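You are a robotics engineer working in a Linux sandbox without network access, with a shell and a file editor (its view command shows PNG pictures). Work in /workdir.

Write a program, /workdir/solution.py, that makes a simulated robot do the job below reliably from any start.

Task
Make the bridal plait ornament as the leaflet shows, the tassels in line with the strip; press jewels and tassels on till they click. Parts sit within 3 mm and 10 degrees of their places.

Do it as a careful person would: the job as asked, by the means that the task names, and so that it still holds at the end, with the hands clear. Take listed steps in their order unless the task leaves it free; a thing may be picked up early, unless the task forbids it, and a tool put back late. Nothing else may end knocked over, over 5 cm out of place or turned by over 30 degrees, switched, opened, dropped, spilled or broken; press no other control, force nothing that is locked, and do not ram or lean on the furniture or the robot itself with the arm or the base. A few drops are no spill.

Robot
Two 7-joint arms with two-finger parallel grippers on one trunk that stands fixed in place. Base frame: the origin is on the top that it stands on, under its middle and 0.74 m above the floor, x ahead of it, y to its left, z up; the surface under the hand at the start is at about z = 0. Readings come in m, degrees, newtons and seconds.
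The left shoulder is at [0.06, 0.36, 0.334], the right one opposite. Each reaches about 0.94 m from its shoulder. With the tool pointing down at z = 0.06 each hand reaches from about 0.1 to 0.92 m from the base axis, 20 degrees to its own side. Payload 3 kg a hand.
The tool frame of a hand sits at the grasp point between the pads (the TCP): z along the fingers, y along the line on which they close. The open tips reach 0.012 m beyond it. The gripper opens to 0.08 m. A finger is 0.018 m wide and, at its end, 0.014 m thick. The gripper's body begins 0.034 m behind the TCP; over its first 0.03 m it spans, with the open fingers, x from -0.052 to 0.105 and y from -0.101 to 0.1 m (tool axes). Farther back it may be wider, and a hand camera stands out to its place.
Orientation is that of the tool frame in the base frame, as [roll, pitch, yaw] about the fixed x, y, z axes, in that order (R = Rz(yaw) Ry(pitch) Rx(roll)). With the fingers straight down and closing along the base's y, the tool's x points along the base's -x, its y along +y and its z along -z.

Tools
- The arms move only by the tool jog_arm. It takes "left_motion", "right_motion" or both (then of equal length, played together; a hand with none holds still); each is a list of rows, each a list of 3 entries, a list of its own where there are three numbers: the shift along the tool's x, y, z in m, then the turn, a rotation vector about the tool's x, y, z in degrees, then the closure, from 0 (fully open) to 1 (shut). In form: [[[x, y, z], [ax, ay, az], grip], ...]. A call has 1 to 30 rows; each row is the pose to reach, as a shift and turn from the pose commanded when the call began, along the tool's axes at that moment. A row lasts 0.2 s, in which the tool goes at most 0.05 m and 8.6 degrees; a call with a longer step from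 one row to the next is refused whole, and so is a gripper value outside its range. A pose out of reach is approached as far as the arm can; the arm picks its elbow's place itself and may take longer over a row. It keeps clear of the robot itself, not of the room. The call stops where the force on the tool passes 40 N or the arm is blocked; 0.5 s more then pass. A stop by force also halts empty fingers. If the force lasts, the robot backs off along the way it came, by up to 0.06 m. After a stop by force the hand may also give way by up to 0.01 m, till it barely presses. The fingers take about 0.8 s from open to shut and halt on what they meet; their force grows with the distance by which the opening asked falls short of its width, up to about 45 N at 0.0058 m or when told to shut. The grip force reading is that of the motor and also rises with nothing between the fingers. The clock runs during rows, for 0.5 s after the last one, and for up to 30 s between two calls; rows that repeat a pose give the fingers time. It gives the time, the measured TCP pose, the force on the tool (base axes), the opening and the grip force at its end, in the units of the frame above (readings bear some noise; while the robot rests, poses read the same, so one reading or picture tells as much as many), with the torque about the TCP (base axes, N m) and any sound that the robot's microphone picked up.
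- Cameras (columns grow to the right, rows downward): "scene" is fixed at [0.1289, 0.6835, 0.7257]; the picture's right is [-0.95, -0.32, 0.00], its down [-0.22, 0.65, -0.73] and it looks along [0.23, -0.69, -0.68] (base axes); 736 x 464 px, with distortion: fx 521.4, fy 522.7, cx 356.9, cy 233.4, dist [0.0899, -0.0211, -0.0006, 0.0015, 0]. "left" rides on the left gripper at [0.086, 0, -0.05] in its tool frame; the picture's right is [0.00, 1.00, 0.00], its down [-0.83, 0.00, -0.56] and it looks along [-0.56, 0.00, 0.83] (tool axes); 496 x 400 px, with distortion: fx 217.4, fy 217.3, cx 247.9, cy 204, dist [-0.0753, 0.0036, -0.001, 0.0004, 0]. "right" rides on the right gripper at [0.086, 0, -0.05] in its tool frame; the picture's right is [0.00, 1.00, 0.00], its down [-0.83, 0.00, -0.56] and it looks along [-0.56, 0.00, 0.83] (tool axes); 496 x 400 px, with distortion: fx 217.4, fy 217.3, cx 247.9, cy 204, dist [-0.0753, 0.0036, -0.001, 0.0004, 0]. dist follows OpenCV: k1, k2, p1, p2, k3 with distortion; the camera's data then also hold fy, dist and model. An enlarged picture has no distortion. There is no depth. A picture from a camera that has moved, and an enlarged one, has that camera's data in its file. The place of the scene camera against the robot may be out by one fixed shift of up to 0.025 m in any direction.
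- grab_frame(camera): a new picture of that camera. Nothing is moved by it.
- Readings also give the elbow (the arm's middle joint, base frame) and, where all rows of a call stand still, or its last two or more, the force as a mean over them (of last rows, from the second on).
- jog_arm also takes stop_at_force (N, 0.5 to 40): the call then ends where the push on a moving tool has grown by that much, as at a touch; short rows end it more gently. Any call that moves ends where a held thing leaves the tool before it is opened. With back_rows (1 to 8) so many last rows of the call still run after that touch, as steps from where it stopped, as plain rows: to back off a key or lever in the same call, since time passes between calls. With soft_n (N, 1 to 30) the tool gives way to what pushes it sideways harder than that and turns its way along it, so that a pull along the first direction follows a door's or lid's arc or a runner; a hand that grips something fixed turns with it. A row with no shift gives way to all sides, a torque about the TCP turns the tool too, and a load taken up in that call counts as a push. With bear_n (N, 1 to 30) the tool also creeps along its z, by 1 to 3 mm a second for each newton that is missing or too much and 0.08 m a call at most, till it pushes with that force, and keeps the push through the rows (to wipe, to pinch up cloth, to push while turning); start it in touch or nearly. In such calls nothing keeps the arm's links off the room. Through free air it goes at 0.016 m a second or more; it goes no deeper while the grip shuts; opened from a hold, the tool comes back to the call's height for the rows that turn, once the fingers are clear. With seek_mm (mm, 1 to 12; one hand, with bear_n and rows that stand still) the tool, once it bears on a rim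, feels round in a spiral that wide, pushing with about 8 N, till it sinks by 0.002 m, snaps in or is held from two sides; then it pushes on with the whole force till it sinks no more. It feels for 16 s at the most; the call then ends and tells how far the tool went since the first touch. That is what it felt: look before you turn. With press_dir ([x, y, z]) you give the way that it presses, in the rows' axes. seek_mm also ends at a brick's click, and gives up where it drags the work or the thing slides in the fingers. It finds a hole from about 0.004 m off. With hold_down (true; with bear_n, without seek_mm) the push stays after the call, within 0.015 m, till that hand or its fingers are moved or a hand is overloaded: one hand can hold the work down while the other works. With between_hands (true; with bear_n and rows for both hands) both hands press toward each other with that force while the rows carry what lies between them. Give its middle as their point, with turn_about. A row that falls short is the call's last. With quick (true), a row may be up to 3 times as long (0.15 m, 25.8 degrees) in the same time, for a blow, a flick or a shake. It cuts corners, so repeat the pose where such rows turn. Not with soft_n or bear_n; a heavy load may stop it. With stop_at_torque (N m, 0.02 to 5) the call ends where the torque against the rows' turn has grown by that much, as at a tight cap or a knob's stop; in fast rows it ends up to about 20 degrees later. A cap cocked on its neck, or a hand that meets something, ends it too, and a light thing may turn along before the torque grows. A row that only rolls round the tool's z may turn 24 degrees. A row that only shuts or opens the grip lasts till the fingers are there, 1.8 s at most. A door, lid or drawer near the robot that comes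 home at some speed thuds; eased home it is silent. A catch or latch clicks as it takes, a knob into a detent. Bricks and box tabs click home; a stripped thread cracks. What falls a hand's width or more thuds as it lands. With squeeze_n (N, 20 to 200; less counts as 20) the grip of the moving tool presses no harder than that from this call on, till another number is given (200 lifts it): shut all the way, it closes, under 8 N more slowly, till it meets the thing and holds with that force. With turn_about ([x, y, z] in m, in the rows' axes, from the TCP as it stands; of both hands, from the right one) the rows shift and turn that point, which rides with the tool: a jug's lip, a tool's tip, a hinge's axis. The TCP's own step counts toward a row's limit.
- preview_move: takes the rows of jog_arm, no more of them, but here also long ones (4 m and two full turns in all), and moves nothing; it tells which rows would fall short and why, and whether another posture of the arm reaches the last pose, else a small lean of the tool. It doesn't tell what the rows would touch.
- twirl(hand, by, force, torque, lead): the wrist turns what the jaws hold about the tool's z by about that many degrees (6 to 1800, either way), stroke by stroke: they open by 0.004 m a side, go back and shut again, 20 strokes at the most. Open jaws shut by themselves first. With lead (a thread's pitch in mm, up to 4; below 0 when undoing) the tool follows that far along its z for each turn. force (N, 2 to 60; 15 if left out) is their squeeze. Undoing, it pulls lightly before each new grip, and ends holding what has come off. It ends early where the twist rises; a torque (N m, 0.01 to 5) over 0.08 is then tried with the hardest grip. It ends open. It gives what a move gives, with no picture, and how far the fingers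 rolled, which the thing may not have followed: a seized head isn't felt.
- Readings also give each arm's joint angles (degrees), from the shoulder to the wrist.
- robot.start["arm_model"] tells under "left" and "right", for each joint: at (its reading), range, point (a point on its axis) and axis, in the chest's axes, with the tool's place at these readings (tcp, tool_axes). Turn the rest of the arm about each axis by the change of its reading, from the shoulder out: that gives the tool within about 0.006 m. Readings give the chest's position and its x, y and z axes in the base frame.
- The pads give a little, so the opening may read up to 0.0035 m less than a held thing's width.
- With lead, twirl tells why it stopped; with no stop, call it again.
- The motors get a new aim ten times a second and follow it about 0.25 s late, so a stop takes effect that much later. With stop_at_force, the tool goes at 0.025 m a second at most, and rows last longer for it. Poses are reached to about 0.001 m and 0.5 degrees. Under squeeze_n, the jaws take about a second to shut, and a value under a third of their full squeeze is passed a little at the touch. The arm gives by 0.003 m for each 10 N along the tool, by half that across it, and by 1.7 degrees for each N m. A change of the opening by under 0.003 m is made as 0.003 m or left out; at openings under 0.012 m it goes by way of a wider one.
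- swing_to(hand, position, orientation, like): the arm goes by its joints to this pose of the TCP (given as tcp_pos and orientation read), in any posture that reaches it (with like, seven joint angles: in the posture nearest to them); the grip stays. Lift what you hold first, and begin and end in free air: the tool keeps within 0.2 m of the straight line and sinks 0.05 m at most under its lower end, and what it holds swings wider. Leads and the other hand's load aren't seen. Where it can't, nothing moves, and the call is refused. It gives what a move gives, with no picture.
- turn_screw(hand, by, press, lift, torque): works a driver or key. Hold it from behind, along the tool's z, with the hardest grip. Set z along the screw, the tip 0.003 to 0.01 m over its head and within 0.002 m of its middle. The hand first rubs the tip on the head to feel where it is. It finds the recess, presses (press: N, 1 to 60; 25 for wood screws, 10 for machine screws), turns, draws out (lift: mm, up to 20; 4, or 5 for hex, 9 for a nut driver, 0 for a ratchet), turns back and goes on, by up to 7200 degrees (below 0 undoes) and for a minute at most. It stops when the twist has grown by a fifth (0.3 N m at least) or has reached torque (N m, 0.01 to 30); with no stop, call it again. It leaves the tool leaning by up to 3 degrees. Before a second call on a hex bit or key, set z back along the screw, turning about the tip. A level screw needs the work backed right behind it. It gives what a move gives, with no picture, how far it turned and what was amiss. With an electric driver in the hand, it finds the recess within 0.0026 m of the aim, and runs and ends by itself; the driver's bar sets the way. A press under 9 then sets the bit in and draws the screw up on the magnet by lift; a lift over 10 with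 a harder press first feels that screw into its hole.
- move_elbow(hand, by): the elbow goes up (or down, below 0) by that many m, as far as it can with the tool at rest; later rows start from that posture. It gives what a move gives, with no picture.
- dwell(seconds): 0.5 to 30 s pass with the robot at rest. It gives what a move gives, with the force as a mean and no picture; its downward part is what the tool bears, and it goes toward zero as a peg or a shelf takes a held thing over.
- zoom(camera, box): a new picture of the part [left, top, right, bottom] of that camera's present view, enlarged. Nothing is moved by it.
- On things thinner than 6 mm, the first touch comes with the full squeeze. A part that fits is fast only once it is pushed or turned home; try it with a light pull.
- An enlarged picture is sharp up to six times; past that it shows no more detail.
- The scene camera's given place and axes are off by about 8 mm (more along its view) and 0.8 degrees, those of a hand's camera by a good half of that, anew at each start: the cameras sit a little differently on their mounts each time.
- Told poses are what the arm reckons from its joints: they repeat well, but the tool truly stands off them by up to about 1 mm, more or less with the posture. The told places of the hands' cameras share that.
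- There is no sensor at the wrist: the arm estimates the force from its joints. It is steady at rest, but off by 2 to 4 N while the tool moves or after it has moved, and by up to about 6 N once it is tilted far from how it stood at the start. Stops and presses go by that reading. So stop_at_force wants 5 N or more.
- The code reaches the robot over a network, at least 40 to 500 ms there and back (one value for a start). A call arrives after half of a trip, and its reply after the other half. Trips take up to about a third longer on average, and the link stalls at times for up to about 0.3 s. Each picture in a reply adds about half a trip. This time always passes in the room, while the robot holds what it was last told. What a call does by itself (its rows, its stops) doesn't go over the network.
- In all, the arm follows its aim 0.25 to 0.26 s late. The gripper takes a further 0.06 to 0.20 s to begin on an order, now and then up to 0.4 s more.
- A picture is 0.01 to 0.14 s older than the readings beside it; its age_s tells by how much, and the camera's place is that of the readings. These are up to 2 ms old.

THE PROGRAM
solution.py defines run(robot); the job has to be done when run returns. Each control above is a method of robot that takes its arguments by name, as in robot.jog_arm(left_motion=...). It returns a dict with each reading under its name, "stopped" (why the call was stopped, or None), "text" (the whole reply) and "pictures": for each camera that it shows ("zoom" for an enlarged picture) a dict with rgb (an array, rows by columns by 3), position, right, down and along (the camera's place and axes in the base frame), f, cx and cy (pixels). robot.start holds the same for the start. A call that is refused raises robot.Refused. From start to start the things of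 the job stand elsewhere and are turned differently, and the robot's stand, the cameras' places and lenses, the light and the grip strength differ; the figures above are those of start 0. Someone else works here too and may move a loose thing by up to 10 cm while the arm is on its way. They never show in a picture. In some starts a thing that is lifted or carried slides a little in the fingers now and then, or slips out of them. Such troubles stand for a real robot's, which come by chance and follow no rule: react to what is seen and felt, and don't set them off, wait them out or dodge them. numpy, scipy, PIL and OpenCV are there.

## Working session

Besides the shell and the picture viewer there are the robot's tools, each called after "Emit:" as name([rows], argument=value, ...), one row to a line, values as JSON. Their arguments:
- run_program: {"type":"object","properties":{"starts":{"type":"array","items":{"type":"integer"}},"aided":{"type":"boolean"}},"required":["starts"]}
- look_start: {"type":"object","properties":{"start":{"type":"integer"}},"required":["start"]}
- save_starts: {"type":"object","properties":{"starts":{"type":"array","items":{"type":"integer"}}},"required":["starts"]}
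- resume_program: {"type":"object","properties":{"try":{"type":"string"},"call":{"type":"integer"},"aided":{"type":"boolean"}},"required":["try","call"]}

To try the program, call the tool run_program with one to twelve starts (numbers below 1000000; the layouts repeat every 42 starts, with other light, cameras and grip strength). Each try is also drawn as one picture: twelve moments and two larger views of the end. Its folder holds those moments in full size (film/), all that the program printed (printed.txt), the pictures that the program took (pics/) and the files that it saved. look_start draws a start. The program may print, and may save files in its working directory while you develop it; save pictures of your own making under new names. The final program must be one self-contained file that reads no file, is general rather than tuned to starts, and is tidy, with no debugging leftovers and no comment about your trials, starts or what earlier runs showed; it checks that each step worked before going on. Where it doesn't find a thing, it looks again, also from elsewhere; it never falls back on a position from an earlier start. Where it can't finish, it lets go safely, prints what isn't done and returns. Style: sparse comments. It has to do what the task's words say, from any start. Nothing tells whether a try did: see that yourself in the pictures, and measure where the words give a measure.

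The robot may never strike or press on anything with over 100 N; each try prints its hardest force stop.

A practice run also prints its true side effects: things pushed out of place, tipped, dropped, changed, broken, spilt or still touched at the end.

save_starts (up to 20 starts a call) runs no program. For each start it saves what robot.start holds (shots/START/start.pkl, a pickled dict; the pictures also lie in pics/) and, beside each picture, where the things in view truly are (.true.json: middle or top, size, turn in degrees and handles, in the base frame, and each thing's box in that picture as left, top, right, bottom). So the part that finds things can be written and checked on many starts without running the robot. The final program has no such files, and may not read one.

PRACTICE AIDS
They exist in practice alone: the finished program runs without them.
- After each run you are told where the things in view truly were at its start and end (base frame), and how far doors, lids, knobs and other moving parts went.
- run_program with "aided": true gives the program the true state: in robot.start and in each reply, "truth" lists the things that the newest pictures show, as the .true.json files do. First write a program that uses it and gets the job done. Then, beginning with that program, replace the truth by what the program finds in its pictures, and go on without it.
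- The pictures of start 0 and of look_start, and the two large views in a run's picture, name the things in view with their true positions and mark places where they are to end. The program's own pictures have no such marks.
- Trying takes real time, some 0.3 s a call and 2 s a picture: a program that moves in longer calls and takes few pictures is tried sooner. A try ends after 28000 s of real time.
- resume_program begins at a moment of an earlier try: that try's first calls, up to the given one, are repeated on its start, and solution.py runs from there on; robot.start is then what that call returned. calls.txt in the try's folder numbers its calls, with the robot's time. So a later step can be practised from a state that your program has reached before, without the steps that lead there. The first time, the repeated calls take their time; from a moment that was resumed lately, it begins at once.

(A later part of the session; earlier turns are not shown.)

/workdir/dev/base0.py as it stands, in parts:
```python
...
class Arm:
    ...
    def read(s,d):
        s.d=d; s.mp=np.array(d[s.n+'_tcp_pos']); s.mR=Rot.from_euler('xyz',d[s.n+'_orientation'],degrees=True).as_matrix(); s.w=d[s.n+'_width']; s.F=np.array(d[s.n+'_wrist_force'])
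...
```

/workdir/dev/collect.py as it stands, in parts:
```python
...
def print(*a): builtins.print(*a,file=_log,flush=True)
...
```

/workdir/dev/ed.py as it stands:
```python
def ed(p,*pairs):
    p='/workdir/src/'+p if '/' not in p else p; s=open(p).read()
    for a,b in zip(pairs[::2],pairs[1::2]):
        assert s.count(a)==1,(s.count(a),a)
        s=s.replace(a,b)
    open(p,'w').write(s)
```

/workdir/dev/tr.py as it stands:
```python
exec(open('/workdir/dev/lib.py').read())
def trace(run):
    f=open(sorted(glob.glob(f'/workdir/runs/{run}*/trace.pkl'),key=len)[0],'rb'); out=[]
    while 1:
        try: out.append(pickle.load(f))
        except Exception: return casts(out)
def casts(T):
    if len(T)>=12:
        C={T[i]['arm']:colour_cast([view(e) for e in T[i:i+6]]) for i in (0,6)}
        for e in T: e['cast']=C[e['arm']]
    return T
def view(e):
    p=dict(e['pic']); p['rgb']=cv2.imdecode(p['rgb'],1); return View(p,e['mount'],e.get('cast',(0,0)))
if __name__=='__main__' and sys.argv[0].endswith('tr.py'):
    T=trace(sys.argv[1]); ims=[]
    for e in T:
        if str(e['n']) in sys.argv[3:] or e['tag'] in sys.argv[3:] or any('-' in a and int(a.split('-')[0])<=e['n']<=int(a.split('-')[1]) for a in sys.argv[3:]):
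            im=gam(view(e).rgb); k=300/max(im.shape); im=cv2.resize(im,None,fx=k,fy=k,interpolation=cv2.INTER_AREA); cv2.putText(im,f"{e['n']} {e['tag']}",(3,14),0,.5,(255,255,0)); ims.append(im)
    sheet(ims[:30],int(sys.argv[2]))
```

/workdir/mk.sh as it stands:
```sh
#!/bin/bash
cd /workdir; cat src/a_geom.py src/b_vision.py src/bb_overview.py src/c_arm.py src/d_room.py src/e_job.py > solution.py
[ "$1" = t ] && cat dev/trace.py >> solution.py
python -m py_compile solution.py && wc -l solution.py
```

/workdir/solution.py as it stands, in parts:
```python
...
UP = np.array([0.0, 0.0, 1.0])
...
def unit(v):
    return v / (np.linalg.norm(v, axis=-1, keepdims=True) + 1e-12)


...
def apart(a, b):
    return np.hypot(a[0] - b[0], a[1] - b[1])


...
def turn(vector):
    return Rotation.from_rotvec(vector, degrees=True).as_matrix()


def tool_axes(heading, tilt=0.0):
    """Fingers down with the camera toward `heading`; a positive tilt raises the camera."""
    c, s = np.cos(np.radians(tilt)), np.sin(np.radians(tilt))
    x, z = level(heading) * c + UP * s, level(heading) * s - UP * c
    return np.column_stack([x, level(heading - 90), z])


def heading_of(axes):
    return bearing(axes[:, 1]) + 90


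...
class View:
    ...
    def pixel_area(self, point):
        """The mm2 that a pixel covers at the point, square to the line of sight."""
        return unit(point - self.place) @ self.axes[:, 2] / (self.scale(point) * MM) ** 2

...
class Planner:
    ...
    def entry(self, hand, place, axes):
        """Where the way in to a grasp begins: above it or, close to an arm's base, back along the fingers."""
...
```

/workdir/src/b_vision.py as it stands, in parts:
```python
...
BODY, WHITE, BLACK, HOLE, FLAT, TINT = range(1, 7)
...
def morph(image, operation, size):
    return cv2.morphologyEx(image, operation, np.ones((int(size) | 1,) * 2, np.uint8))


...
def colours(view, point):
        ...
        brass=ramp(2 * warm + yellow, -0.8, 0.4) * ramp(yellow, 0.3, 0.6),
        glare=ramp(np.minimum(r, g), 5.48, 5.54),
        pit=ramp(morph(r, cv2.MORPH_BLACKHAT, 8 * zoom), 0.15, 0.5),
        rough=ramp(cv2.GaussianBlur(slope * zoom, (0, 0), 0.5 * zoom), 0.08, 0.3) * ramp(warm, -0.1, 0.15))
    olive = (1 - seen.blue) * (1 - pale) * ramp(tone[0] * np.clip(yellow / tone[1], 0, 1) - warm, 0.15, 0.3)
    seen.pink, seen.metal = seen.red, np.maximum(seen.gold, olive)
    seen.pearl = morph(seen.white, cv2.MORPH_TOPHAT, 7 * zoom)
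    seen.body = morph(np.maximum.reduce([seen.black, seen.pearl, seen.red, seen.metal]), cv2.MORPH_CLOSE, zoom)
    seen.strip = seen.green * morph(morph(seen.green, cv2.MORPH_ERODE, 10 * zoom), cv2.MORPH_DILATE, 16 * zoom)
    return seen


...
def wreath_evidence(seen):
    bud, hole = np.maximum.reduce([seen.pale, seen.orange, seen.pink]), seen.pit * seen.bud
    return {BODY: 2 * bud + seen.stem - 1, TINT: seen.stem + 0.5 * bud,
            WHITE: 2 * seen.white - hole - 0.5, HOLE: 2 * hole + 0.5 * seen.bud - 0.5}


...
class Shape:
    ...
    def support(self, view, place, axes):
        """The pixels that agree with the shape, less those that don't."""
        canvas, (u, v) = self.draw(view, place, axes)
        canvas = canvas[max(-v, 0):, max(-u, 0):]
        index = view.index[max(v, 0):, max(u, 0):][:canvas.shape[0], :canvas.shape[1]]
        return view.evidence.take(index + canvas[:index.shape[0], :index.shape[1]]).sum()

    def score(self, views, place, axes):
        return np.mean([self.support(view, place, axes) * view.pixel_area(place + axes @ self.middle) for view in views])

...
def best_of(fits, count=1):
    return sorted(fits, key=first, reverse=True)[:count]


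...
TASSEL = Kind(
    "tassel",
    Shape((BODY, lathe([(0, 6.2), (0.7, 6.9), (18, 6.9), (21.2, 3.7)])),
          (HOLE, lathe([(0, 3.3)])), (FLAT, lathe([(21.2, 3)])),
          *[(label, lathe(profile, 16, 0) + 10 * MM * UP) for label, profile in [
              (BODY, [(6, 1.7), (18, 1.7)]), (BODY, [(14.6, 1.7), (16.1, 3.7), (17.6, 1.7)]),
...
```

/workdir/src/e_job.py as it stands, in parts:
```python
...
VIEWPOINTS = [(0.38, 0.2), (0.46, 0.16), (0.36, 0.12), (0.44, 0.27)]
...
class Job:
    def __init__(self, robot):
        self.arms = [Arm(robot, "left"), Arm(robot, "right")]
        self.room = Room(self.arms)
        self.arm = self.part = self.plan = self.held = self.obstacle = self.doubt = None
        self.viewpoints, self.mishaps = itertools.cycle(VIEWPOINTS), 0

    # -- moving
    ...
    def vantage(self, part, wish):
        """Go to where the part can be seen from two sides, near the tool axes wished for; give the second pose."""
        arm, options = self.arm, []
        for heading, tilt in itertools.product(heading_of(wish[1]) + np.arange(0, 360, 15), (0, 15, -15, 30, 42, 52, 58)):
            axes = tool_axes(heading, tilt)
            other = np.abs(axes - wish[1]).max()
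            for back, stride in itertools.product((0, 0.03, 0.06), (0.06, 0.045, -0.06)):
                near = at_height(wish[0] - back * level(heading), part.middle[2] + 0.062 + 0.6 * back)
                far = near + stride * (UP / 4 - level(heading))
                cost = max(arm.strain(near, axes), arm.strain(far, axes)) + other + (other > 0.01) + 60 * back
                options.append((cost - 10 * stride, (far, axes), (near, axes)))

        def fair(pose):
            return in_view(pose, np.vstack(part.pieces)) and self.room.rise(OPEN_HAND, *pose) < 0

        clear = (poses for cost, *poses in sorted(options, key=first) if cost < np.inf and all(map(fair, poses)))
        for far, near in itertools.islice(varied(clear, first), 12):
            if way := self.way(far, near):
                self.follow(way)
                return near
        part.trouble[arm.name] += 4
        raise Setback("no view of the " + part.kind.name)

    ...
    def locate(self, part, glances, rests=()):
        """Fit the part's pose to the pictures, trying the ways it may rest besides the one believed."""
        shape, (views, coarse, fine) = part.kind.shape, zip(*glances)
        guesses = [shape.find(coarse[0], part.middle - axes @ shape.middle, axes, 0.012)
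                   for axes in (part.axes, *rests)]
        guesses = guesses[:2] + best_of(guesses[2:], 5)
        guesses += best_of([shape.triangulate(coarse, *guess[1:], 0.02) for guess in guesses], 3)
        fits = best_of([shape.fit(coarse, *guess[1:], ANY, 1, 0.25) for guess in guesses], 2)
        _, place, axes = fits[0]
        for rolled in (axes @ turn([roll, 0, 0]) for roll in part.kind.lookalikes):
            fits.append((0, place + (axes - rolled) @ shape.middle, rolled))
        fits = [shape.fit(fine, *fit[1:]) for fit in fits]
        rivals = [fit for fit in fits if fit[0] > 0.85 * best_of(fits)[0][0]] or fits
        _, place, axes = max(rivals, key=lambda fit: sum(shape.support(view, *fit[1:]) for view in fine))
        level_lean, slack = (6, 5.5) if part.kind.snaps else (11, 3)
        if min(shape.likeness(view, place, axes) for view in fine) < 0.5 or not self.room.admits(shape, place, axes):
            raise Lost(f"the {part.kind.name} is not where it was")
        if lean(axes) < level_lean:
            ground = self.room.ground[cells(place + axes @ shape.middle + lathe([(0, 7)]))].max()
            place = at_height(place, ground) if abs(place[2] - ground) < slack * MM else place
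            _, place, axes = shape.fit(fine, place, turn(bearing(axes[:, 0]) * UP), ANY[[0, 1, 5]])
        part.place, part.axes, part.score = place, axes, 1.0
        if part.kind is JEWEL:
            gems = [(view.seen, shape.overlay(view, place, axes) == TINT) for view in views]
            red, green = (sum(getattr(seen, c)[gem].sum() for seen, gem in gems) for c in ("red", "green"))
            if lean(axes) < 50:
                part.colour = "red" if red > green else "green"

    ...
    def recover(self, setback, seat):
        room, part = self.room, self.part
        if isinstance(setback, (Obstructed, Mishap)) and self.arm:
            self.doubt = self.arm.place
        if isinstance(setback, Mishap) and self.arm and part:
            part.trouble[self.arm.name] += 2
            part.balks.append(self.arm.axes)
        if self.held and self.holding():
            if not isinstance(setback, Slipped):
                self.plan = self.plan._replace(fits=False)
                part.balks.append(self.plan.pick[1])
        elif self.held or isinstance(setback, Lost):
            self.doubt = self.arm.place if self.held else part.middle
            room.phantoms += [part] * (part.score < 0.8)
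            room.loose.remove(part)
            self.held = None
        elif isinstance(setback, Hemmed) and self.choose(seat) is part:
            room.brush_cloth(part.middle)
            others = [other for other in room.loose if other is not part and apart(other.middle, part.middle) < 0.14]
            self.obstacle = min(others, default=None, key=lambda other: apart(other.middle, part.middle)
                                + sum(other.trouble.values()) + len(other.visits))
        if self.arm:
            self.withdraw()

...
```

View /workdir/dev/t.png

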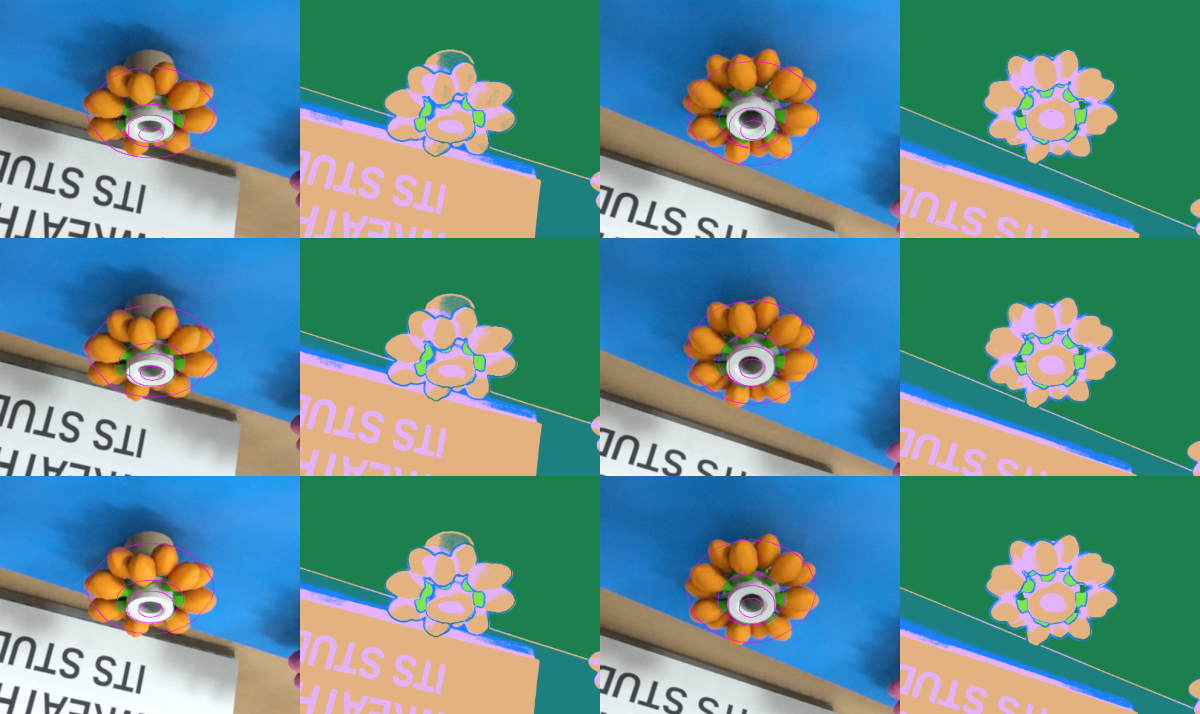

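```bash
cd /workdir && cat > /tmp/e.py <<'E'
exec(open('dev/ed.py').read())
ed('src/b_vision.py',
'''    seen.strip = seen.green *''','''    seen.paper = morph(morph(pale, cv2.MORPH_ERODE, 22 * zoom), cv2.MORPH_DILATE, 26 * zoom)
    seen.strip = seen.green *''',
'''    bud, hole = np.maximum.reduce([seen.pale, seen.orange, seen.pink]), seen.pit * seen.bud
    return {BODY: 2 * bud + seen.stem - 1, TINT: seen.stem + 0.5 * bud,
''','''    bud = np.maximum.reduce([seen.pale * (1 - 0.6 * seen.paper), seen.orange, seen.pink])
    hole = seen.pit * seen.bud
    return {BODY: 2 * bud + seen.stem - 1, TINT: seen.stem + 0.5 * bud,
''')
ed('src/e_job.py',
'''        guesses = guesses[:2] + best_of(guesses[2:], 5)
''','''        guesses = [(0, *part.pose), *guesses[:2], *best_of(guesses[2:], 5)]
''')
E
python /tmp/e.py && ./mk.sh t && python dev/loc.py 043_start107 wreath 93 104 115; (python dev/locall.py 0 04 039 038 > /tmp/b0.txt &  python dev/locall.py 1 04 039 038 > /tmp/b1.txt; wait); cat /tmp/b0.txt /tmp/b1.txt
```

```text
1705 solution.py
043_start107 93  [-0.1  0.6 -0. ] lean 0/0 [0.66, 0.73] 0.4s
043_start107 104  [ 0.2  0.6 -0. ] lean 0/0 [0.68, 0.73] 0.3s
043_start107 115  [-0.1  0.5 -0. ] lean 0/0 [0.68, 0.73] 0.4s
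043_start79 499 tassel  [0.8 0.3 0.6] lean 120/108 0.87
043_start48 505 tassel  [ 0.2 -0.  -0.2] lean 119/108 0.96
043_start48 528 tassel  [-0.6 -0.4  0.8] lean 123/108 0.86
043_start107 608 jewel  [-0.6  2.4 -0.2] lean 0/0 0.90
040_start34 417 tassel  [-1.4  0.1  0.2] lean 99/72 0.88
040_start31 291 jewel  [-0.1  1.3 -2.1] lean 179/180 0.77
039_start24 361 tassel FALSE [162. 237.  11.] 0.94 [-1. -1. -1.]
038_start7 369 jewel  [ 1.8  0.5 -0.2] lean 0/0 1.07
038_start19 212 wreath  [-0.4 -1.7 -0. ] lean 0/0 0.79
wreath 155 [0.63 0.68 0.73 0.81]
jewel 91 [0.65 0.79 0.91 1.03]
tassel 73 [0.69 0.79 0.83 0.88]
043_start44 462 tassel  [-0.9 -1.2  0.6] lean 118/108 0.87
042_start41 247 jewel LOST [ 0.9  4.4 -2. ] lean 0/0 -1.28
042_start37 414 tassel LOST [-0.9  1.6  1. ] lean 0/1 -0.97
042_start37 477 tassel  [0.5 0.3 0. ] lean 117/108 0.89
042_start37 535 tassel  [ 0.   1.9 -0.6] lean 0/1 0.97
040_start29 312 jewel LOST [ 0.9  1.3 -2. ] lean 0/0 -1.27
040_start29 371 jewel  [-0.5  0.  -0. ] lean 103/90 0.51
039_start5 327 jewel  [ 2.6  1.  -0.2] lean 0/0 1.09
039_start26 283 jewel  [0.8 0.6 1.8] lean 177/180 1.06
039_start18 359 jewel  [ 0.1  0.6 -2.6] lean 180/180 1.07
038_start65 282 jewel  [ 0.6  1.8 -0.2] lean 0/0 0.95
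038_start20 321 jewel LOST [ 3.9  5.5 -2. ] lean 75/90 -0.28
038_start20 392 jewel  [ 1.9 -0.4 -0.1] lean 173/180 1.02
wreath 168 [0.67 0.7  0.74 0.8 ]
jewel 103 [0.77 0.81 0.89 1.03]
tassel 74 [0.78 0.82 0.83 0.89]
```

```bash
cd /workdir && cat > /tmp/e.py <<'E'
exec(open('dev/ed.py').read())
ed('src/e_job.py',
'''        self.viewpoints, self.mishaps = itertools.cycle(VIEWPOINTS), 0
''','''        self.viewpoints, self.poor_views, self.mishaps = itertools.cycle(VIEWPOINTS), [], 0
''',
'''        arm, options = self.arm, []
        for heading, tilt in itertools.product(heading_of(wish[1]) + np.arange(0, 360, 15), (0, 15, -15, 30, 42, 52, 58)):
            axes = tool_axes(heading, tilt)
            other = np.abs(axes - wish[1]).max()
''','''        arm, options, headings = self.arm, [], heading_of(wish[1]) + np.arange(0, 360, 15)
        failed = [axes for point, axes in self.poor_views if apart(point, part.middle) < 0.015]
        for heading, tilt in itertools.product(headings, (0, 15, -15, 30, 42, 52, 58)):
            axes = tool_axes(heading, tilt)
            other = np.abs(axes - wish[1]).max() + 4 * sum(np.abs(axes - poor).max() < 0.6 for poor in failed)
''',
'''            self.doubt = self.arm.place if self.held else part.middle
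''','''            self.doubt = self.arm.place if self.held else part.middle
            self.poor_views.append((self.doubt, self.arm.axes))
''')
E
python /tmp/e.py && ./mk.sh && awk 'length>120{print FILENAME": "FNR": "$0}' src/*.py; python -m pyflakes solution.py 2>&1 | head; cat dev/trace.py | head -80
```

```text
1641 solution.py
src/b_vision.py: 152:         return np.mean([self.support(view, place, axes) * view.pixel_area(place + axes @ self.middle) for view in views])
src/b_vision.py: 172:         across = [np.eye(3) - 0.999 * np.outer(*[unit(middle - view.place)] * 2) for view, middle in zip(views, middles)]
src/e_job.py: 330:             planner.spots = [entry for entry in planner.spots if apart(entry[1], part.visits[-1]) > 0.02 + 0.04 * touched]
src/e_job.py: 361:         """Press till it clicks. A part that has slid along the pads stops on the pin's tip and is tried to each side."""
src/e_job.py: 387:         askew = max(range(-15, 16), key=lambda a: TASSEL.shape.score([view], socket, turn((self.room.heading + a) * UP)))
python3.13: No module named pyflakes

import builtins,time,pickle,traceback
_log=open('log.txt','w'); np.set_printoptions(suppress=True,precision=1,linewidth=200)
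_T={'t':[],'time':0,'n':0,'pic':None,'t0':time.time()}; _D=open('trace.pkl','wb')
def log(*a): builtins.print(f"{_T['n']:3d} {_T['time']:4.0f}",*a,file=_log,flush=True)
class _Rb:
    def __init__(s,r): s.r=r; s.start=r.start; s.Refused=r.Refused
    def __getattr__(s,k):
        f=getattr(s.r,k)
        def g(**kw):
            _T['n']+=1
            try: d=f(**kw)
            except s.Refused as e: log('  REFUSED',k,str(e)[:150]); raise
            _T['time']=d.get('time_s',_T['time'])
            if k=='zoom':
                t=d.get('truth',[]); _T['t']=t['things'] if isinstance(t,dict) else t
                p=dict(d['pictures']['zoom']); p['rgb']=cv2.imencode('.png',p['rgb'])[1]; _T['pic']=p
                st=[f.name for f in traceback.extract_stack() if f.name in ('overlook','calibrate','inspect','decide','holding','find_pin','look_around','check_seat')]
                J=_T['job']; P=J.part; a=[a for a in J.arms if a.name==kw['camera']][0]
                pickle.dump(dict(n=_T['n'],tag=st[-1] if st else '',pic=p,mount=a.mount,tool=(a.place,a.axes),truth=_T['t'],arm=a.name,part=P and (P.kind.name,P.kind.shape.radius,P.place,P.axes),strip=(J.room.origin,J.room.heading)),_D); _D.flush()
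            if k=='preview_move' and 'fall short' in d['text']: log('    preview',d['text'][28:170].replace('\n',' '))
            if d.get('heard'): log('    heard',d['heard'])
            if d.get('stopped'): a=_T['job'].arm; log('    stop',d['stopped'].split(': ',1)[-1][:60],a and np.array(d[a.name+'_tcp_pos'])*1000,a and d[a.name+'_wrist_force'])
            return d
        return g
def _err(part,pose=None):
    mid=part.middle if pose is None else pose[0]+pose[1]@part.kind.shape.middle
    T=[t for t in _T['t'] if part.kind.name in t['name']]
    if not T: return ''
    t=min(T,key=lambda t:np.linalg.norm(t['centre']-mid)); return f"| true-est {(t['centre']-mid)*1000} tilt {t['tilt']} yaw {t['yaw']}"
def _pose(p): return f"{p[0]*1000} h{heading_of(p[1])%360:.0f} t{np.degrees(np.arctan2(p[1][2,0],-p[1][2,2])):.0f}"
def _hold(h): return f"{h[0]*1000} pitch {np.degrees(np.arctan2(h[1][0,2],-h[1][2,2])):.1f} yaw {bearing(h[1][:,0]):.0f}"
def _wrap(name,before=None,after=None):
    f=getattr(Job,name)
    def g(s,*a,**k):
        if before and (m:=before(s,*a)): log(m)
        r=f(s,*a,**k)
        if after and (m:=after(s,r,*a)): log(m)
        return r
    setattr(Job,name,g)
_wrap('calibrate',None,lambda s,r:f"cal {s.arm.name} {s.arm.mount*[1e3,1e3,1e3,1,1,1]} {s.room.origin*1000} {s.room.heading:.2f}")
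_stock=lambda s,r,*a:"stock "+' '.join(f"{p.kind.name[0]}{str(p.colour)[0]}({p.middle[0]*1000:.0f},{p.middle[1]*1000:.0f}){p.score:.2f}" for p in s.room.loose)
_wrap('take_stock',None,_stock); _wrap('look_around',None,_stock)
_wrap('fill',lambda s,seat:f"== {seat.name}  (real {time.time()-_T['t0']:.0f} cpu {time.process_time():.0f})")
_wrap('locate',None,lambda s,r,p,*a:f"  loc {s.arm.name[0]} {p.colour} {p.place*1000} lean {lean(p.axes):.0f} yaw {bearing(p.axes[:,0]):.0f} {_err(p)}")
_wrap('take',lambda s,p,pl:f"  take {pl.cost:.1f} w{pl.handle.width} a{pl.handle.aside:.0f} s{pl.handle.askew} {_pose(pl.pick)} -> {'FIT' if pl.fits else 'RELAY'} {_pose(pl.drop)}",lambda s,r,*a:f"    width {s.arm.width*1000:.1f} held {_hold(s.held)} j{s.arm.joints.round()}")
_wrap('holding',None,lambda s,r:f"    holding {r} w{s.arm.width*1000:.1f}" if not r or s.part.kind is LARGE else None)
def _slide(s,*a):
    if not _T['t']: return
    s.arm.look(s.arm.place,0.03); p=carried(s.held,s.arm.pose); mid=p[0]+p[1]@s.part.kind.shape.middle
    t=min(_T['t'],key=lambda t:np.linalg.norm(t['centre']-mid)); return f"    slide(tool) {(t['centre']-mid)@s.arm.axes*1000} tilt {t['tilt']}/{lean(p[1]):.0f} yaw {t['yaw']}"
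_wrap('press_home',_slide)
_wrap('straighten',None,lambda s,r:f"    straight h{heading_of(s.arm.axes)%360:.1f} {_err(s.part,carried(s.held,s.arm.pose))}")
_wrap('find_pin',None,lambda s,r,seat:f"    pin origin {s.room.origin[:2]*1000}")
_wrap('release',lambda s:f"    release {_pose((s.arm.place,s.arm.axes))} j{s.arm.joints.round()}")
_wrap('recover',lambda s,e,*a:f"  SETBACK {type(e).__name__} {str(e)[:110]} {_err(s.part) if s.part else ''}")
def _dump(s,e,seat):
    if _T.setdefault('dumps',0)<6 and not isinstance(e,(Lost,Slipped)):
        _T['dumps']+=1; P=lambda p:(p.kind.name,p.kind.shape.radius,p.colour,p.place,p.axes,p.score,p is s.part)
        pickle.dump(dict(tall=np.float16(s.room.tall),cloth=np.float16(s.room.cloth),strip=(s.room.origin,s.room.heading),loose=[P(p) for p in s.room.loose],seats=[x.part and P(x.part) for x in s.room.seats],seat=s.room.seats.index(seat),arm=s.arm and s.arm.name,aim=s.arm and s.arm.aim,held=s.held),open(f"dump{_T['n']}.pkl",'wb'))
_wrap('recover',_dump)
def run(robot):
    _T['job']=j=Job(_Rb(robot))
    try: j.run()
    except Exception: log(traceback.format_exc()); print('CRASH')
    log('END',f"real {time.time()-_T['t0']:.0f} cpu {time.process_time():.0f} MB {__import__('resource').getrusage(0).ru_maxrss//1000}",[s.name for s in j.room.seats if not s.part])
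```

```bash
cd /workdir && cat > /tmp/e.py <<'E'
exec(open('dev/ed.py').read())
ed('src/b_vision.py',
'''        return np.mean([self.support(view, place, axes) * view.pixel_area(place + axes @ self.middle) for view in views])
''','''        middle = place + axes @ self.middle
        return np.mean([self.support(view, place, axes) * view.pixel_area(middle) for view in views])
''',
'''        across = [np.eye(3) - 0.999 * np.outer(*[unit(middle - view.place)] * 2) for view, middle in zip(views, middles)]
''','''        rays = [unit(middle - view.place) for view, middle in zip(views, middles)]
        across = [np.eye(3) - 0.999 * np.outer(ray, ray) for ray in rays]
''')
ed('src/e_job.py',
'''            planner.spots = [entry for entry in planner.spots if apart(entry[1], part.visits[-1]) > 0.02 + 0.04 * touched]
''','''            berth = 0.06 if touched else 0.02
            planner.spots = [entry for entry in planner.spots if apart(entry[1], part.visits[-1]) > berth]
''',
'''Press till it clicks. A part that has slid along the pads stops on the pin's tip and is tried to each side.''','''Press till it clicks. A part that has slid in the pads stops on the pin's tip and is tried to each side.''',
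'''        askew = max(range(-15, 16), key=lambda a: TASSEL.shape.score([view], socket, turn((self.room.heading + a) * UP)))
''','''        askew = max(range(-15, 16),
                    key=lambda angle: TASSEL.shape.score([view], socket, turn((self.room.heading + angle) * UP)))
''')
E
python /tmp/e.py && ./mk.sh && cat > dev/unused.py <<'E'
import ast,re,collections
s=open('/workdir/solution.py').read(); t=ast.parse(s)
words=collections.Counter(re.findall(r'[A-Za-z_]\w*',s))
names=set()
for n in ast.walk(t):
    if isinstance(n,(ast.FunctionDef,ast.ClassDef)): names.add(n.name)
    elif isinstance(n,ast.Name) and isinstance(n.ctx,ast.Store): names.add(n.id)
    elif isinstance(n,ast.Attribute) and isinstance(n.ctx,ast.Store): names.add(n.attr)
    elif isinstance(n,ast.alias): names.add(n.asname or n.name)
    elif isinstance(n,ast.keyword) and n.arg: names.add(n.arg)
print([n for n in names if words[n]<2])
for f in ast.walk(t):
    if isinstance(f,ast.FunctionDef):
        st={n.id for n in ast.walk(f) if isinstance(n,ast.Name) and isinstance(n.ctx,ast.Store)}|{a.arg for a in f.args.args}
        ld={n.id for n in ast.walk(f) if isinstance(n,ast.Name) and isinstance(n.ctx,ast.Load)}
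        if u:=st-ld-{'_','self'}: print(f.name,u)
E
python dev/unused.py; ./mk.sh t
```

```text
1645 solution.py
['interpolation', 'stop_at_force', 'reverse', 'borderMode', 'fy', 'loss', 'initial', 'fx', 'dtype', 'flags', 'f_scale']
1711 solution.py
```

Emit:
run_program(starts=[149,1001,1002,1003,1004,1005])

```text
start 149: the program ran to its end; ended at 638 s after 456 calls; force stops 0; side effects: none; picture: runs/045_start149/film.png
truly, at the start (base frame, m): large bud wreath middle [0.448, -0.063, 0.028], turned -90.0 degrees; large bud wreath middle [0.448, 0.192, 0.028], turned -59.0 degrees; medium bud wreath middle [0.448, -0.233, 0.028], turned -28.0 degrees; medium bud wreath middle [0.448, 0.107, 0.028], turned 3.0 degrees; small bud wreath middle [0.448, -0.148, 0.028], turned 34.0 degrees; small bud wreath middle [0.448, 0.022, 0.028], turned 65.0 degrees; jewel middle [0.25, -0.126, 0.019], turned 61.0 degrees; jewel middle [0.168, -0.348, 0.007], turned 108.0 degrees; jewel middle [0.29, -0.178, 0.019], turned 76.0 degrees; jewel middle [0.43, -0.363, 0.019], turned -59.0 degrees; jewel middle [0.189, -0.125, 0.007], turned 36.0 degrees; jewel middle [0.182, -0.061, 0.007], turned 143.0 degrees; tassel middle [0.185, 0.19, 0.01], turned -45.0 degrees; tassel middle [0.188, 0.045, 0.01], turned 26.0 degrees; tassel middle [0.342, 0.119, 0.022], turned 165.0 degrees; plait ornament leaflet middle [0.614, -0.103, 0.133], turned -86.0 degrees
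truly, at the end (base frame, m): large bud wreath middle [0.354, -0.298, 0.025], turned -179.0 degrees; large bud wreath middle [0.353, -0.234, 0.025], turned -103.0 degrees; medium bud wreath middle [0.353, -0.175, 0.025], turned 2.0 degrees; medium bud wreath middle [0.352, -0.12, 0.025], turned -12.0 degrees; small bud wreath middle [0.352, -0.069, 0.025], turned 65.0 degrees; small bud wreath middle [0.352, -0.023, 0.025], turned 110.0 degrees; jewel middle [0.352, -0.069, 0.038], turned 12.0 degrees; jewel middle [0.353, -0.234, 0.038], turned -165.0 degrees; jewel middle [0.353, -0.174, 0.038], turned 76.0 degrees; jewel middle [0.352, -0.119, 0.038], turned -59.0 degrees; jewel middle [0.354, -0.298, 0.038], turned 37.0 degrees; jewel middle [0.352, -0.023, 0.038], turned 173.0 degrees; tassel middle [0.377, 0.047, 0.031], turned -89.0 degrees; tassel middle [0.325, 0.046, 0.031], turned -90.0 degrees; tassel middle [0.351, 0.077, 0.031], turned -89.0 degrees
The ornament is complete.

start 1001: the program ran to its end; ended at 728 s after 461 calls; force stops 0; side effects: none; picture: runs/045_start1001/film.png
truly, at the start (base frame, m): large bud wreath middle [0.448, -0.013, 0.028], turned -90.0 degrees; large bud wreath middle [0.448, 0.242, 0.028], turned -59.0 degrees; medium bud wreath middle [0.448, -0.183, 0.028], turned -28.0 degrees; medium bud wreath middle [0.448, 0.157, 0.028], turned 3.0 degrees; small bud wreath middle [0.448, -0.098, 0.028], turned 34.0 degrees; small bud wreath middle [0.448, 0.072, 0.028], turned 65.0 degrees; jewel middle [0.21, -0.114, 0.007], turned 173.0 degrees; jewel middle [0.244, -0.258, 0.019], turned 136.0 degrees; jewel middle [0.289, -0.256, 0.019], turned 161.0 degrees; jewel middle [0.185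, -0.052, 0.007], turned 17.0 degrees; jewel middle [0.198, 0.012, 0.007], turned -93.0 degrees; jewel middle [0.267, -0.218, 0.019], turned -172.0 degrees; tassel middle [0.345, 0.172, 0.022], turned -2.0 degrees; tassel middle [0.24, 0.289, 0.022], turned -92.0 degrees; tassel middle [0.185, 0.212, 0.01], turned 12.0 degrees; plait ornament leaflet middle [0.618, -0.042, 0.133], turned -88.0 degrees
truly, at the end (base frame, m): large bud wreath middle [0.354, -0.244, 0.025], turned -149.0 degrees; large bud wreath middle [0.353, -0.18, 0.025], turned -103.0 degrees; medium bud wreath middle [0.353, -0.121, 0.025], turned 4.0 degrees; medium bud wreath middle [0.352, -0.066, 0.025], turned -12.0 degrees; small bud wreath middle [0.352, -0.015, 0.025], turned 64.0 degrees; small bud wreath middle [0.352, 0.03, 0.025], turned 110.0 degrees; jewel middle [0.353, -0.121, 0.038], turned -112.0 degrees; jewel middle [0.353, -0.066, 0.038], turned 151.0 degrees; jewel middle [0.353, -0.244, 0.038], turned 177.0 degrees; jewel middle [0.353, -0.18, 0.038], turned -15.0 degrees; jewel middle [0.352, -0.015, 0.038], turned -33.0 degrees; jewel middle [0.352, 0.031, 0.038], turned -157.0 degrees; tassel middle [0.352, 0.13, 0.031], turned -90.0 degrees; tassel middle [0.377, 0.1, 0.031], turned -88.0 degrees; tassel middle [0.325, 0.1, 0.031], turned -88.0 degrees
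The ornament is complete.

start 1002: the program ran to its end; ended at 1202 s after 986 calls; force stops 0; side effects: none; picture: runs/045_start1002/film.png
truly, at the start (base frame, m): large bud wreath middle [0.448, 0.087, 0.028], turned -90.0 degrees; large bud wreath middle [0.448, 0.342, 0.028], turned -59.0 degrees; medium bud wreath middle [0.448, -0.083, 0.028], turned -28.0 degrees; medium bud wreath middle [0.448, 0.257, 0.028], turned 3.0 degrees; small bud wreath middle [0.448, 0.002, 0.028], turned 34.0 degrees; small bud wreath middle [0.448, 0.172, 0.028], turned 65.0 degrees; jewel middle [0.231, 0.068, 0.019], turned 122.0 degrees; jewel middle [0.194, 0.321, 0.007], turned -92.0 degrees; jewel middle [0.241, -0.213, 0.019], turned 14.0 degrees; jewel middle [0.19, -0.231, 0.007], turned 85.0 degrees; jewel middle [0.175, -0.186, 0.007], turned -171.0 degrees; jewel middle [0.205, 0.004, 0.01], turned 99.0 degrees; tassel middle [0.229, 0.336, 0.022], turned 87.0 degrees; tassel middle [0.308, 0.342, 0.022], turned -115.0 degrees; tassel middle [0.318, 0.248, 0.022], turned 21.0 degrees; silk kerchief middle [0.363, 0.559, 0.026], its own corners [[0.255, 0.54, 0.064], [0.275, 0.655, 0.0], [0.503, 0.521, 0.001], [0.413, 0.435, 0.036]], 27% lying open
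truly, at the end (base frame, m): large bud wreath middle [0.354, -0.15, 0.025], turned -121.0 degrees; large bud wreath middle [0.354, -0.086, 0.025], turned -119.0 degrees; medium bud wreath middle [0.354, -0.026, 0.025], turned 2.0 degrees; medium bud wreath middle [0.354, 0.029, 0.025], turned 18.0 degrees; small bud wreath middle [0.353, 0.079, 0.025], turned 64.0 degrees; small bud wreath middle [0.353, 0.125, 0.025], turned -41.0 degrees; jewel middle [0.353, 0.079, 0.038], turned -178.0 degrees; jewel middle [0.194, 0.321, 0.007], turned -92.0 degrees; jewel middle [0.354, -0.026, 0.038], turned 29.0 degrees; jewel middle [0.353, 0.125, 0.038], turned 133.0 degrees; jewel middle [0.354, -0.15, 0.038], turned -156.0 degrees; jewel middle [0.353, 0.029, 0.038], turned -136.0 degrees; tassel middle [0.379, 0.195, 0.031], turned -90.0 degrees; tassel middle [0.327, 0.195, 0.031], turned -90.0 degrees; tassel middle [0.352, 0.225, 0.031], turned -88.0 degrees
Not done: green jewel on stud 5

start 1003: the program ran to its end; ended at 775 s after 574 calls; force stops 0; side effects: none; picture: runs/045_start1003/film.png
truly, at the start (base frame, m): large bud wreath middle [0.448, -0.013, 0.028], turned -90.0 degrees; large bud wreath middle [0.448, 0.242, 0.028], turned -59.0 degrees; medium bud wreath middle [0.448, -0.183, 0.028], turned -28.0 degrees; medium bud wreath middle [0.448, 0.157, 0.028], turned 3.0 degrees; small bud wreath middle [0.448, -0.098, 0.028], turned 34.0 degrees; small bud wreath middle [0.448, 0.072, 0.028], turned 65.0 degrees; jewel middle [0.243, -0.294, 0.019], turned 139.0 degrees; jewel middle [0.276, -0.185, 0.019], turned 136.0 degrees; jewel middle [0.383, -0.329, 0.019], turned 164.0 degrees; jewel middle [0.19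, -0.073, 0.007], turned -131.0 degrees; jewel middle [0.261, 0.046, 0.019], turned 46.0 degrees; jewel middle [0.181, -0.168, 0.007], turned 6.0 degrees; tassel middle [0.186, 0.273, 0.01], turned 77.0 degrees; tassel middle [0.161, 0.189, 0.01], turned 175.0 degrees; tassel middle [0.263, -0.106, 0.022], turned 73.0 degrees; plait ornament leaflet middle [0.609, -0.057, 0.133], turned -93.0 degrees
truly, at the end (base frame, m): large bud wreath middle [0.354, -0.25, 0.025], turned -150.0 degrees; large bud wreath middle [0.354, -0.186, 0.025], turned -103.0 degrees; medium bud wreath middle [0.354, -0.126, 0.025], turned 33.0 degrees; medium bud wreath middle [0.353, -0.072, 0.025], turned -12.0 degrees; small bud wreath middle [0.353, -0.021, 0.025], turned 80.0 degrees; small bud wreath middle [0.353, 0.025, 0.025], turned 110.0 degrees; jewel middle [0.354, -0.126, 0.038], turned 170.0 degrees; jewel middle [0.353, -0.071, 0.038], turned 151.0 degrees; jewel middle [0.354, -0.25, 0.038], turned 149.0 degrees; jewel middle [0.353, 0.025, 0.038], turned -101.0 degrees; jewel middle [0.353, -0.021, 0.038], turned 47.0 degrees; jewel middle [0.354, -0.186, 0.038], turned 62.0 degrees; tassel middle [0.379, 0.095, 0.031], turned -90.0 degrees; tassel middle [0.352, 0.125, 0.031], turned -90.0 degrees; tassel middle [0.326, 0.095, 0.031], turned -89.0 degrees
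The ornament is complete.

start 1004: the program ran to its end; ended at 855 s after 562 calls; force stops 0; side effects: none; picture: runs/045_start1004/film.png
truly, at the start (base frame, m): large bud wreath middle [0.448, 0.087, 0.028], turned -90.0 degrees; large bud wreath middle [0.448, 0.342, 0.028], turned -59.0 degrees; medium bud wreath middle [0.448, -0.083, 0.028], turned -28.0 degrees; medium bud wreath middle [0.448, 0.257, 0.028], turned 3.0 degrees; small bud wreath middle [0.448, 0.002, 0.028], turned 34.0 degrees; small bud wreath middle [0.448, 0.172, 0.028], turned 65.0 degrees; jewel middle [0.236, -0.295, 0.007], turned -35.0 degrees; jewel middle [0.187, -0.01, 0.007], turned -31.0 degrees; jewel middle [0.284, -0.254, 0.019], turned 92.0 degrees; jewel middle [0.166, -0.174, 0.007], turned -168.0 degrees; jewel middle [0.163, 0.192, 0.007], turned 134.0 degrees; jewel middle [0.273, 0.094, 0.019], turned 83.0 degrees; tassel middle [0.208, 0.086, 0.01], turned 98.0 degrees; tassel middle [0.198, 0.258, 0.01], turned -90.0 degrees; tassel middle [0.315, 0.377, 0.022], turned 119.0 degrees; plait ornament leaflet middle [0.62, 0.05, 0.133], turned -88.0 degrees
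truly, at the end (base frame, m): large bud wreath middle [0.354, -0.148, 0.025], turned -120.0 degrees; large bud wreath middle [0.354, -0.084, 0.025], turned -120.0 degrees; medium bud wreath middle [0.353, -0.024, 0.025], turned 2.0 degrees; medium bud wreath middle [0.354, 0.03, 0.025], turned -12.0 degrees; small bud wreath middle [0.355, 0.081, 0.025], turned 63.0 degrees; small bud wreath middle [0.355, 0.127, 0.025], turned 100.0 degrees; jewel middle [0.354, -0.148, 0.038], turned 10.0 degrees; jewel middle [0.354, 0.031, 0.038], turned -45.0 degrees; jewel middle [0.354, -0.024, 0.038], turned 108.0 degrees; jewel middle [0.354, -0.084, 0.038], turned -138.0 degrees; jewel middle [0.354, 0.081, 0.038], turned 104.0 degrees; jewel middle [0.354, 0.127, 0.038], turned 82.0 degrees; tassel middle [0.328, 0.197, 0.031], turned -90.0 degrees; tassel middle [0.355, 0.227, 0.031], turned -91.0 degrees; tassel middle [0.381, 0.197, 0.031], turned -91.0 degrees
The ornament is complete.

start 1005: the program ran to its end; ended at 887 s after 591 calls; force stops 0; side effects: none; picture: runs/045_start1005/film.png
truly, at the start (base frame, m): large bud wreath middle [0.448, 0.087, 0.028], turned -90.0 degrees; large bud wreath middle [0.448, 0.342, 0.028], turned -59.0 degrees; medium bud wreath middle [0.448, -0.083, 0.028], turned -28.0 degrees; medium bud wreath middle [0.448, 0.257, 0.028], turned 3.0 degrees; small bud wreath middle [0.448, 0.002, 0.028], turned 34.0 degrees; small bud wreath middle [0.448, 0.172, 0.028], turned 65.0 degrees; jewel middle [0.28, 0.118, 0.019], turned -179.0 degrees; jewel middle [0.191, 0.002, 0.007], turned -178.0 degrees; jewel middle [0.172, -0.165, 0.007], turned 26.0 degrees; jewel middle [0.227, -0.175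, 0.019], turned 176.0 degrees; jewel middle [0.266, -0.212, 0.019], turned -89.0 degrees; jewel middle [0.167, 0.174, 0.007], turned 115.0 degrees; tassel middle [0.214, 0.113, 0.015], turned 49.0 degrees; tassel middle [0.208, 0.25, 0.017], turned 14.0 degrees; tassel middle [0.357, 0.256, 0.022], turned -113.0 degrees; plait ornament leaflet middle [0.614, 0.06, 0.133], turned -92.0 degrees
truly, at the end (base frame, m): large bud wreath middle [0.354, -0.148, 0.025], turned -120.0 degrees; large bud wreath middle [0.354, -0.083, 0.025], turned -119.0 degrees; medium bud wreath middle [0.353, -0.025, 0.025], turned 17.0 degrees; medium bud wreath middle [0.353, 0.03, 0.025], turned -12.0 degrees; small bud wreath middle [0.353, 0.081, 0.025], turned 79.0 degrees; small bud wreath middle [0.353, 0.128, 0.025], turned 34.0 degrees; jewel middle [0.353, 0.081, 0.038], turned 166.0 degrees; jewel middle [0.353, 0.031, 0.038], turned 153.0 degrees; jewel middle [0.354, -0.148, 0.038], turned 41.0 degrees; jewel middle [0.354, -0.084, 0.038], turned -168.0 degrees; jewel middle [0.353, -0.024, 0.038], turned -75.0 degrees; jewel middle [0.353, 0.127, 0.038], turned 101.0 degrees; tassel middle [0.326, 0.197, 0.031], turned -89.0 degrees; tassel middle [0.378, 0.197, 0.031], turned -89.0 degrees; tassel middle [0.352, 0.227, 0.031], turned -90.0 degrees
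The ornament is complete.
```

```bash
cd /workdir && python dev/sum.py 045 900; grep -n "stock" runs/045_start1002/log.txt | cut -c1-260 | head -8;  grep -n -A14 "green jewel on stud 5" runs/045_start1002/log.txt | cut -c1-200 | head -40
```

```text
##### 045_start1001 461  728 END real 663 cpu 46 MB 520 []
  green jewel 1 | stops=3
  green jewel 3 | stops=3
  red jewel 4 | stops=3
  green jewel 5 | 325:relay(w20 t58>-33); 341:relay(w20 t42>-25)
  red jewel 6 | stops=3
##### 045_start1002 986 1202 END real 1079 cpu 185 MB 521 ['green jewel on stud 5']
  red jewel 2 | 272:Setback the grip on the jewel failed ; 277:Lost the jewel is not where it was ; stops=3; fits=2
  green jewel 3 | 311:relay(w20 t0>58)
  green jewel 5 | 374:Lost the jewel is not where it was ; 439:Lost the jewel is not where it was ; 456:Lost the jewel is not where it was ; 537:Lost the jewel is not where it was ; 618:Lost the jewel is not where it was ; 699:Lost the jewel is not where it was ; 748:Lost the jewel is not where it was ; 759:Lost the jewel is not where it was ; 770:Lost the jewel is not where it was ; 819:Lost the jewel is not where it was 
  red jewel 6 | 852:Lost the jewel is not where it was 
  tassel 1 | 894:Slipped stopped in row 5 (right hand): the held thing left the tool; t; fits=2
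  tassel 3 | 949:relay(w68.5 t-15>-15)
##### 045_start1003 574  775 END real 713 cpu 69 MB 521 []
  green jewel 3 | stops=3
  green jewel 5 | 321:relay(w20 t-33>52); 338:relay(w20 t-15>52)
  tassel 1 | 402:relay(w20 t0>0)
  tassel 2 | 437:relay(w13.5 t15>15)
  tassel 3 | 477:relay(w68.5 t-15>-33); 496:relay(w68.5 t42>-33); 522:relay(w68.5 t42>-25); 538:relay(w68.5 t0>-25); previews=8
##### 045_start1004 562  855 END real 766 cpu 63 MB 521 []
  green jewel 1 | stops=3
  tassel 1 | 378:relay(w68.5 t15>52); 396:relay(w68.5 t-25>42)
  tassel 2 | 433:relay(w13.5 t0>0); 439:Slipped stopped in row 11 (right hand): the held thing left the tool; ; 453:relay(w68.5 t0>-25); 469:relay(w68.5 t30>-25); stops=4
  tassel 3 | 511:relay(w20 t0>0); previews=16
##### 045_start1005 591  887 END real 850 cpu 83 MB 523 []
  green jewel 1 | stops=3
  red jewel 2 | stops=3
  red jewel 4 | stops=3
  tassel 1 | stops=3
  tassel 2 | 399:relay(w21 t0>0); 416:relay(w68.5 t-33>52)
  tassel 3 | 455:relay(w13.5 t0>-15); 459:Slipped stopped in row 7 (right hand): the held thing left the tool; t; 473:relay(w20 t15>30); 490:relay(w68.5 t42>-33); 521:relay(w68.5 t52>-33); 554:relay(w68.5 t-33>58); stops=4
##### 045_start149 456  638 END real 583 cpu 46 MB 521 []
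  red jewel 2 | 262:Lost the jewel is not where it was 
  green jewel 5 | 335:relay(w20 t-30>-25)
  tassel 1 | stops=3
3: 89   83 stock wp(448,257)1.23 ww(449,-84)1.22 ww(449,87)1.19 wo(448,342)1.15 ww(449,2)1.07 wo(449,172)1.01 tN(308,345)0.98 tN(315,248)0.98 tN(225,338)0.96 jr(230,66)0.96 jg(189,-232)0.94 jN(204,4)0.90 jr(240,-214)0.88 jr(174,-187)0.86 jg(195,318)0.51
68:283  342 stock tN(308,345)0.98 tN(315,248)0.98 tN(225,338)0.96 jN(204,4)0.90 jr(240,-214)0.88 jr(174,-187)0.86 jg(195,318)0.51 jr(305,54)0.94
103:380  502 stock tN(308,345)0.98 tN(315,248)0.98 tN(225,338)0.96 jr(174,-187)0.86
104:400  523 stock tN(308,344)0.98 tN(223,341)0.98 tN(314,247)0.97 jr(172,-187)0.88
105:416  538 stock tN(316,246)0.98 tN(309,346)0.97 tN(226,346)0.94 jr(173,-187)0.88
106:432  553 stock tN(224,334)0.98 tN(308,344)0.98 tN(316,247)0.97 jg(352,8)0.96 jr(352,62)0.94 jr(173,-186)0.82
108:445  570 stock tN(224,334)0.98 tN(308,344)0.98 tN(316,247)0.97 jr(352,62)0.94 jr(173,-186)0.82 jr(356,101)0.79 jg(333,-10)0.54
110:462  590 stock tN(224,334)0.98 tN(308,344)0.98 tN(316,247)0.97 jr(352,62)0.94 jr(173,-186)0.82 jr(356,101)0.79
101:362  478 == green jewel on stud 5  (real 433 cpu 38)
102-374  497   SETBACK Lost the jewel is not where it was 
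103-380  502 stock tN(308,345)0.98 tN(315,248)0.98 tN(225,338)0.96 jr(174,-187)0.86
104-400  523 stock tN(308,344)0.98 tN(223,341)0.98 tN(314,247)0.97 jr(172,-187)0.88
105-416  538 stock tN(316,246)0.98 tN(309,346)0.97 tN(226,346)0.94 jr(173,-187)0.88
106-432  553 stock tN(224,334)0.98 tN(308,344)0.98 tN(316,247)0.97 jg(352,8)0.96 jr(352,62)0.94 jr(173,-186)0.82
107-439  566   SETBACK Lost the jewel is not where it was 
108-445  570 stock tN(224,334)0.98 tN(308,344)0.98 tN(316,247)0.97 jr(352,62)0.94 jr(173,-186)0.82 jr(356,101)0.79 jg(333,-10)0.54
109-456  587   SETBACK Lost the jewel is not where it was 
110-462  590 stock tN(224,334)0.98 tN(308,344)0.98 tN(316,247)0.97 jr(352,62)0.94 jr(173,-186)0.82 jr(356,101)0.79
111-482  611 stock tN(309,346)0.98 tN(318,248)0.97 tN(225,337)0.89 jr(174,-187)0.86 jr(356,-10)0.80
112-498  627 stock tN(308,345)0.98 tN(222,341)0.98 tN(314,247)0.97 jr(172,-187)0.85
113-514  642 stock tN(319,249)0.98 tN(309,346)0.97 tN(226,346)0.95 jr(173,-187)0.87
114-530  657 stock tN(224,334)0.98 tN(316,247)0.97 tN(308,344)0.97 jg(352,8)0.96 jr(352,62)0.95 jr(173,-186)0.82
115-537  670   SETBACK Lost the jewel is not where it was 
--
199:986 1202 END real 1079 cpu 185 MB 521 ['green jewel on stud 5']
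```

```bash
cd /workdir && python - <<'E'
import sys; sys.argv=['x']
exec(open('dev/tr.py').read())
T=trace('045_start1002')
print([(e['n'],e['tag']) for e in T if 362<e['n']<440])
E
python dev/tr.py 045_start1002 4 363-380
```

```text
[(372, 'inspect'), (374, 'inspect'), (377, 'look_around'), (378, 'look_around'), (379, 'look_around'), (380, 'look_around'), (386, 'overlook'), (387, 'overlook'), (388, 'overlook'), (389, 'overlook'), (390, 'overlook'), (391, 'overlook'), (394, 'overlook'), (395, 'overlook'), (396, 'overlook'), (397, 'overlook'), (398, 'overlook'), (399, 'overlook'), (402, 'overlook'), (403, 'overlook'), (404, 'overlook'), (405, 'overlook'), (406, 'overlook'), (407, 'overlook'), (410, 'overlook'), (411, 'overlook'), (412, 'overlook'), (413, 'overlook'), (414, 'overlook'), (415, 'overlook'), (418, 'overlook'), (419, 'overlook'), (420, 'overlook'), (421, 'overlook'), (422, 'overlook'), (423, 'overlook'), (426, 'overlook'), (427, 'overlook'), (428, 'overlook'), (429, 'overlook'), (430, 'overlook'), (431, 'overlook'), (437, 'inspect'), (439, 'inspect')]
```

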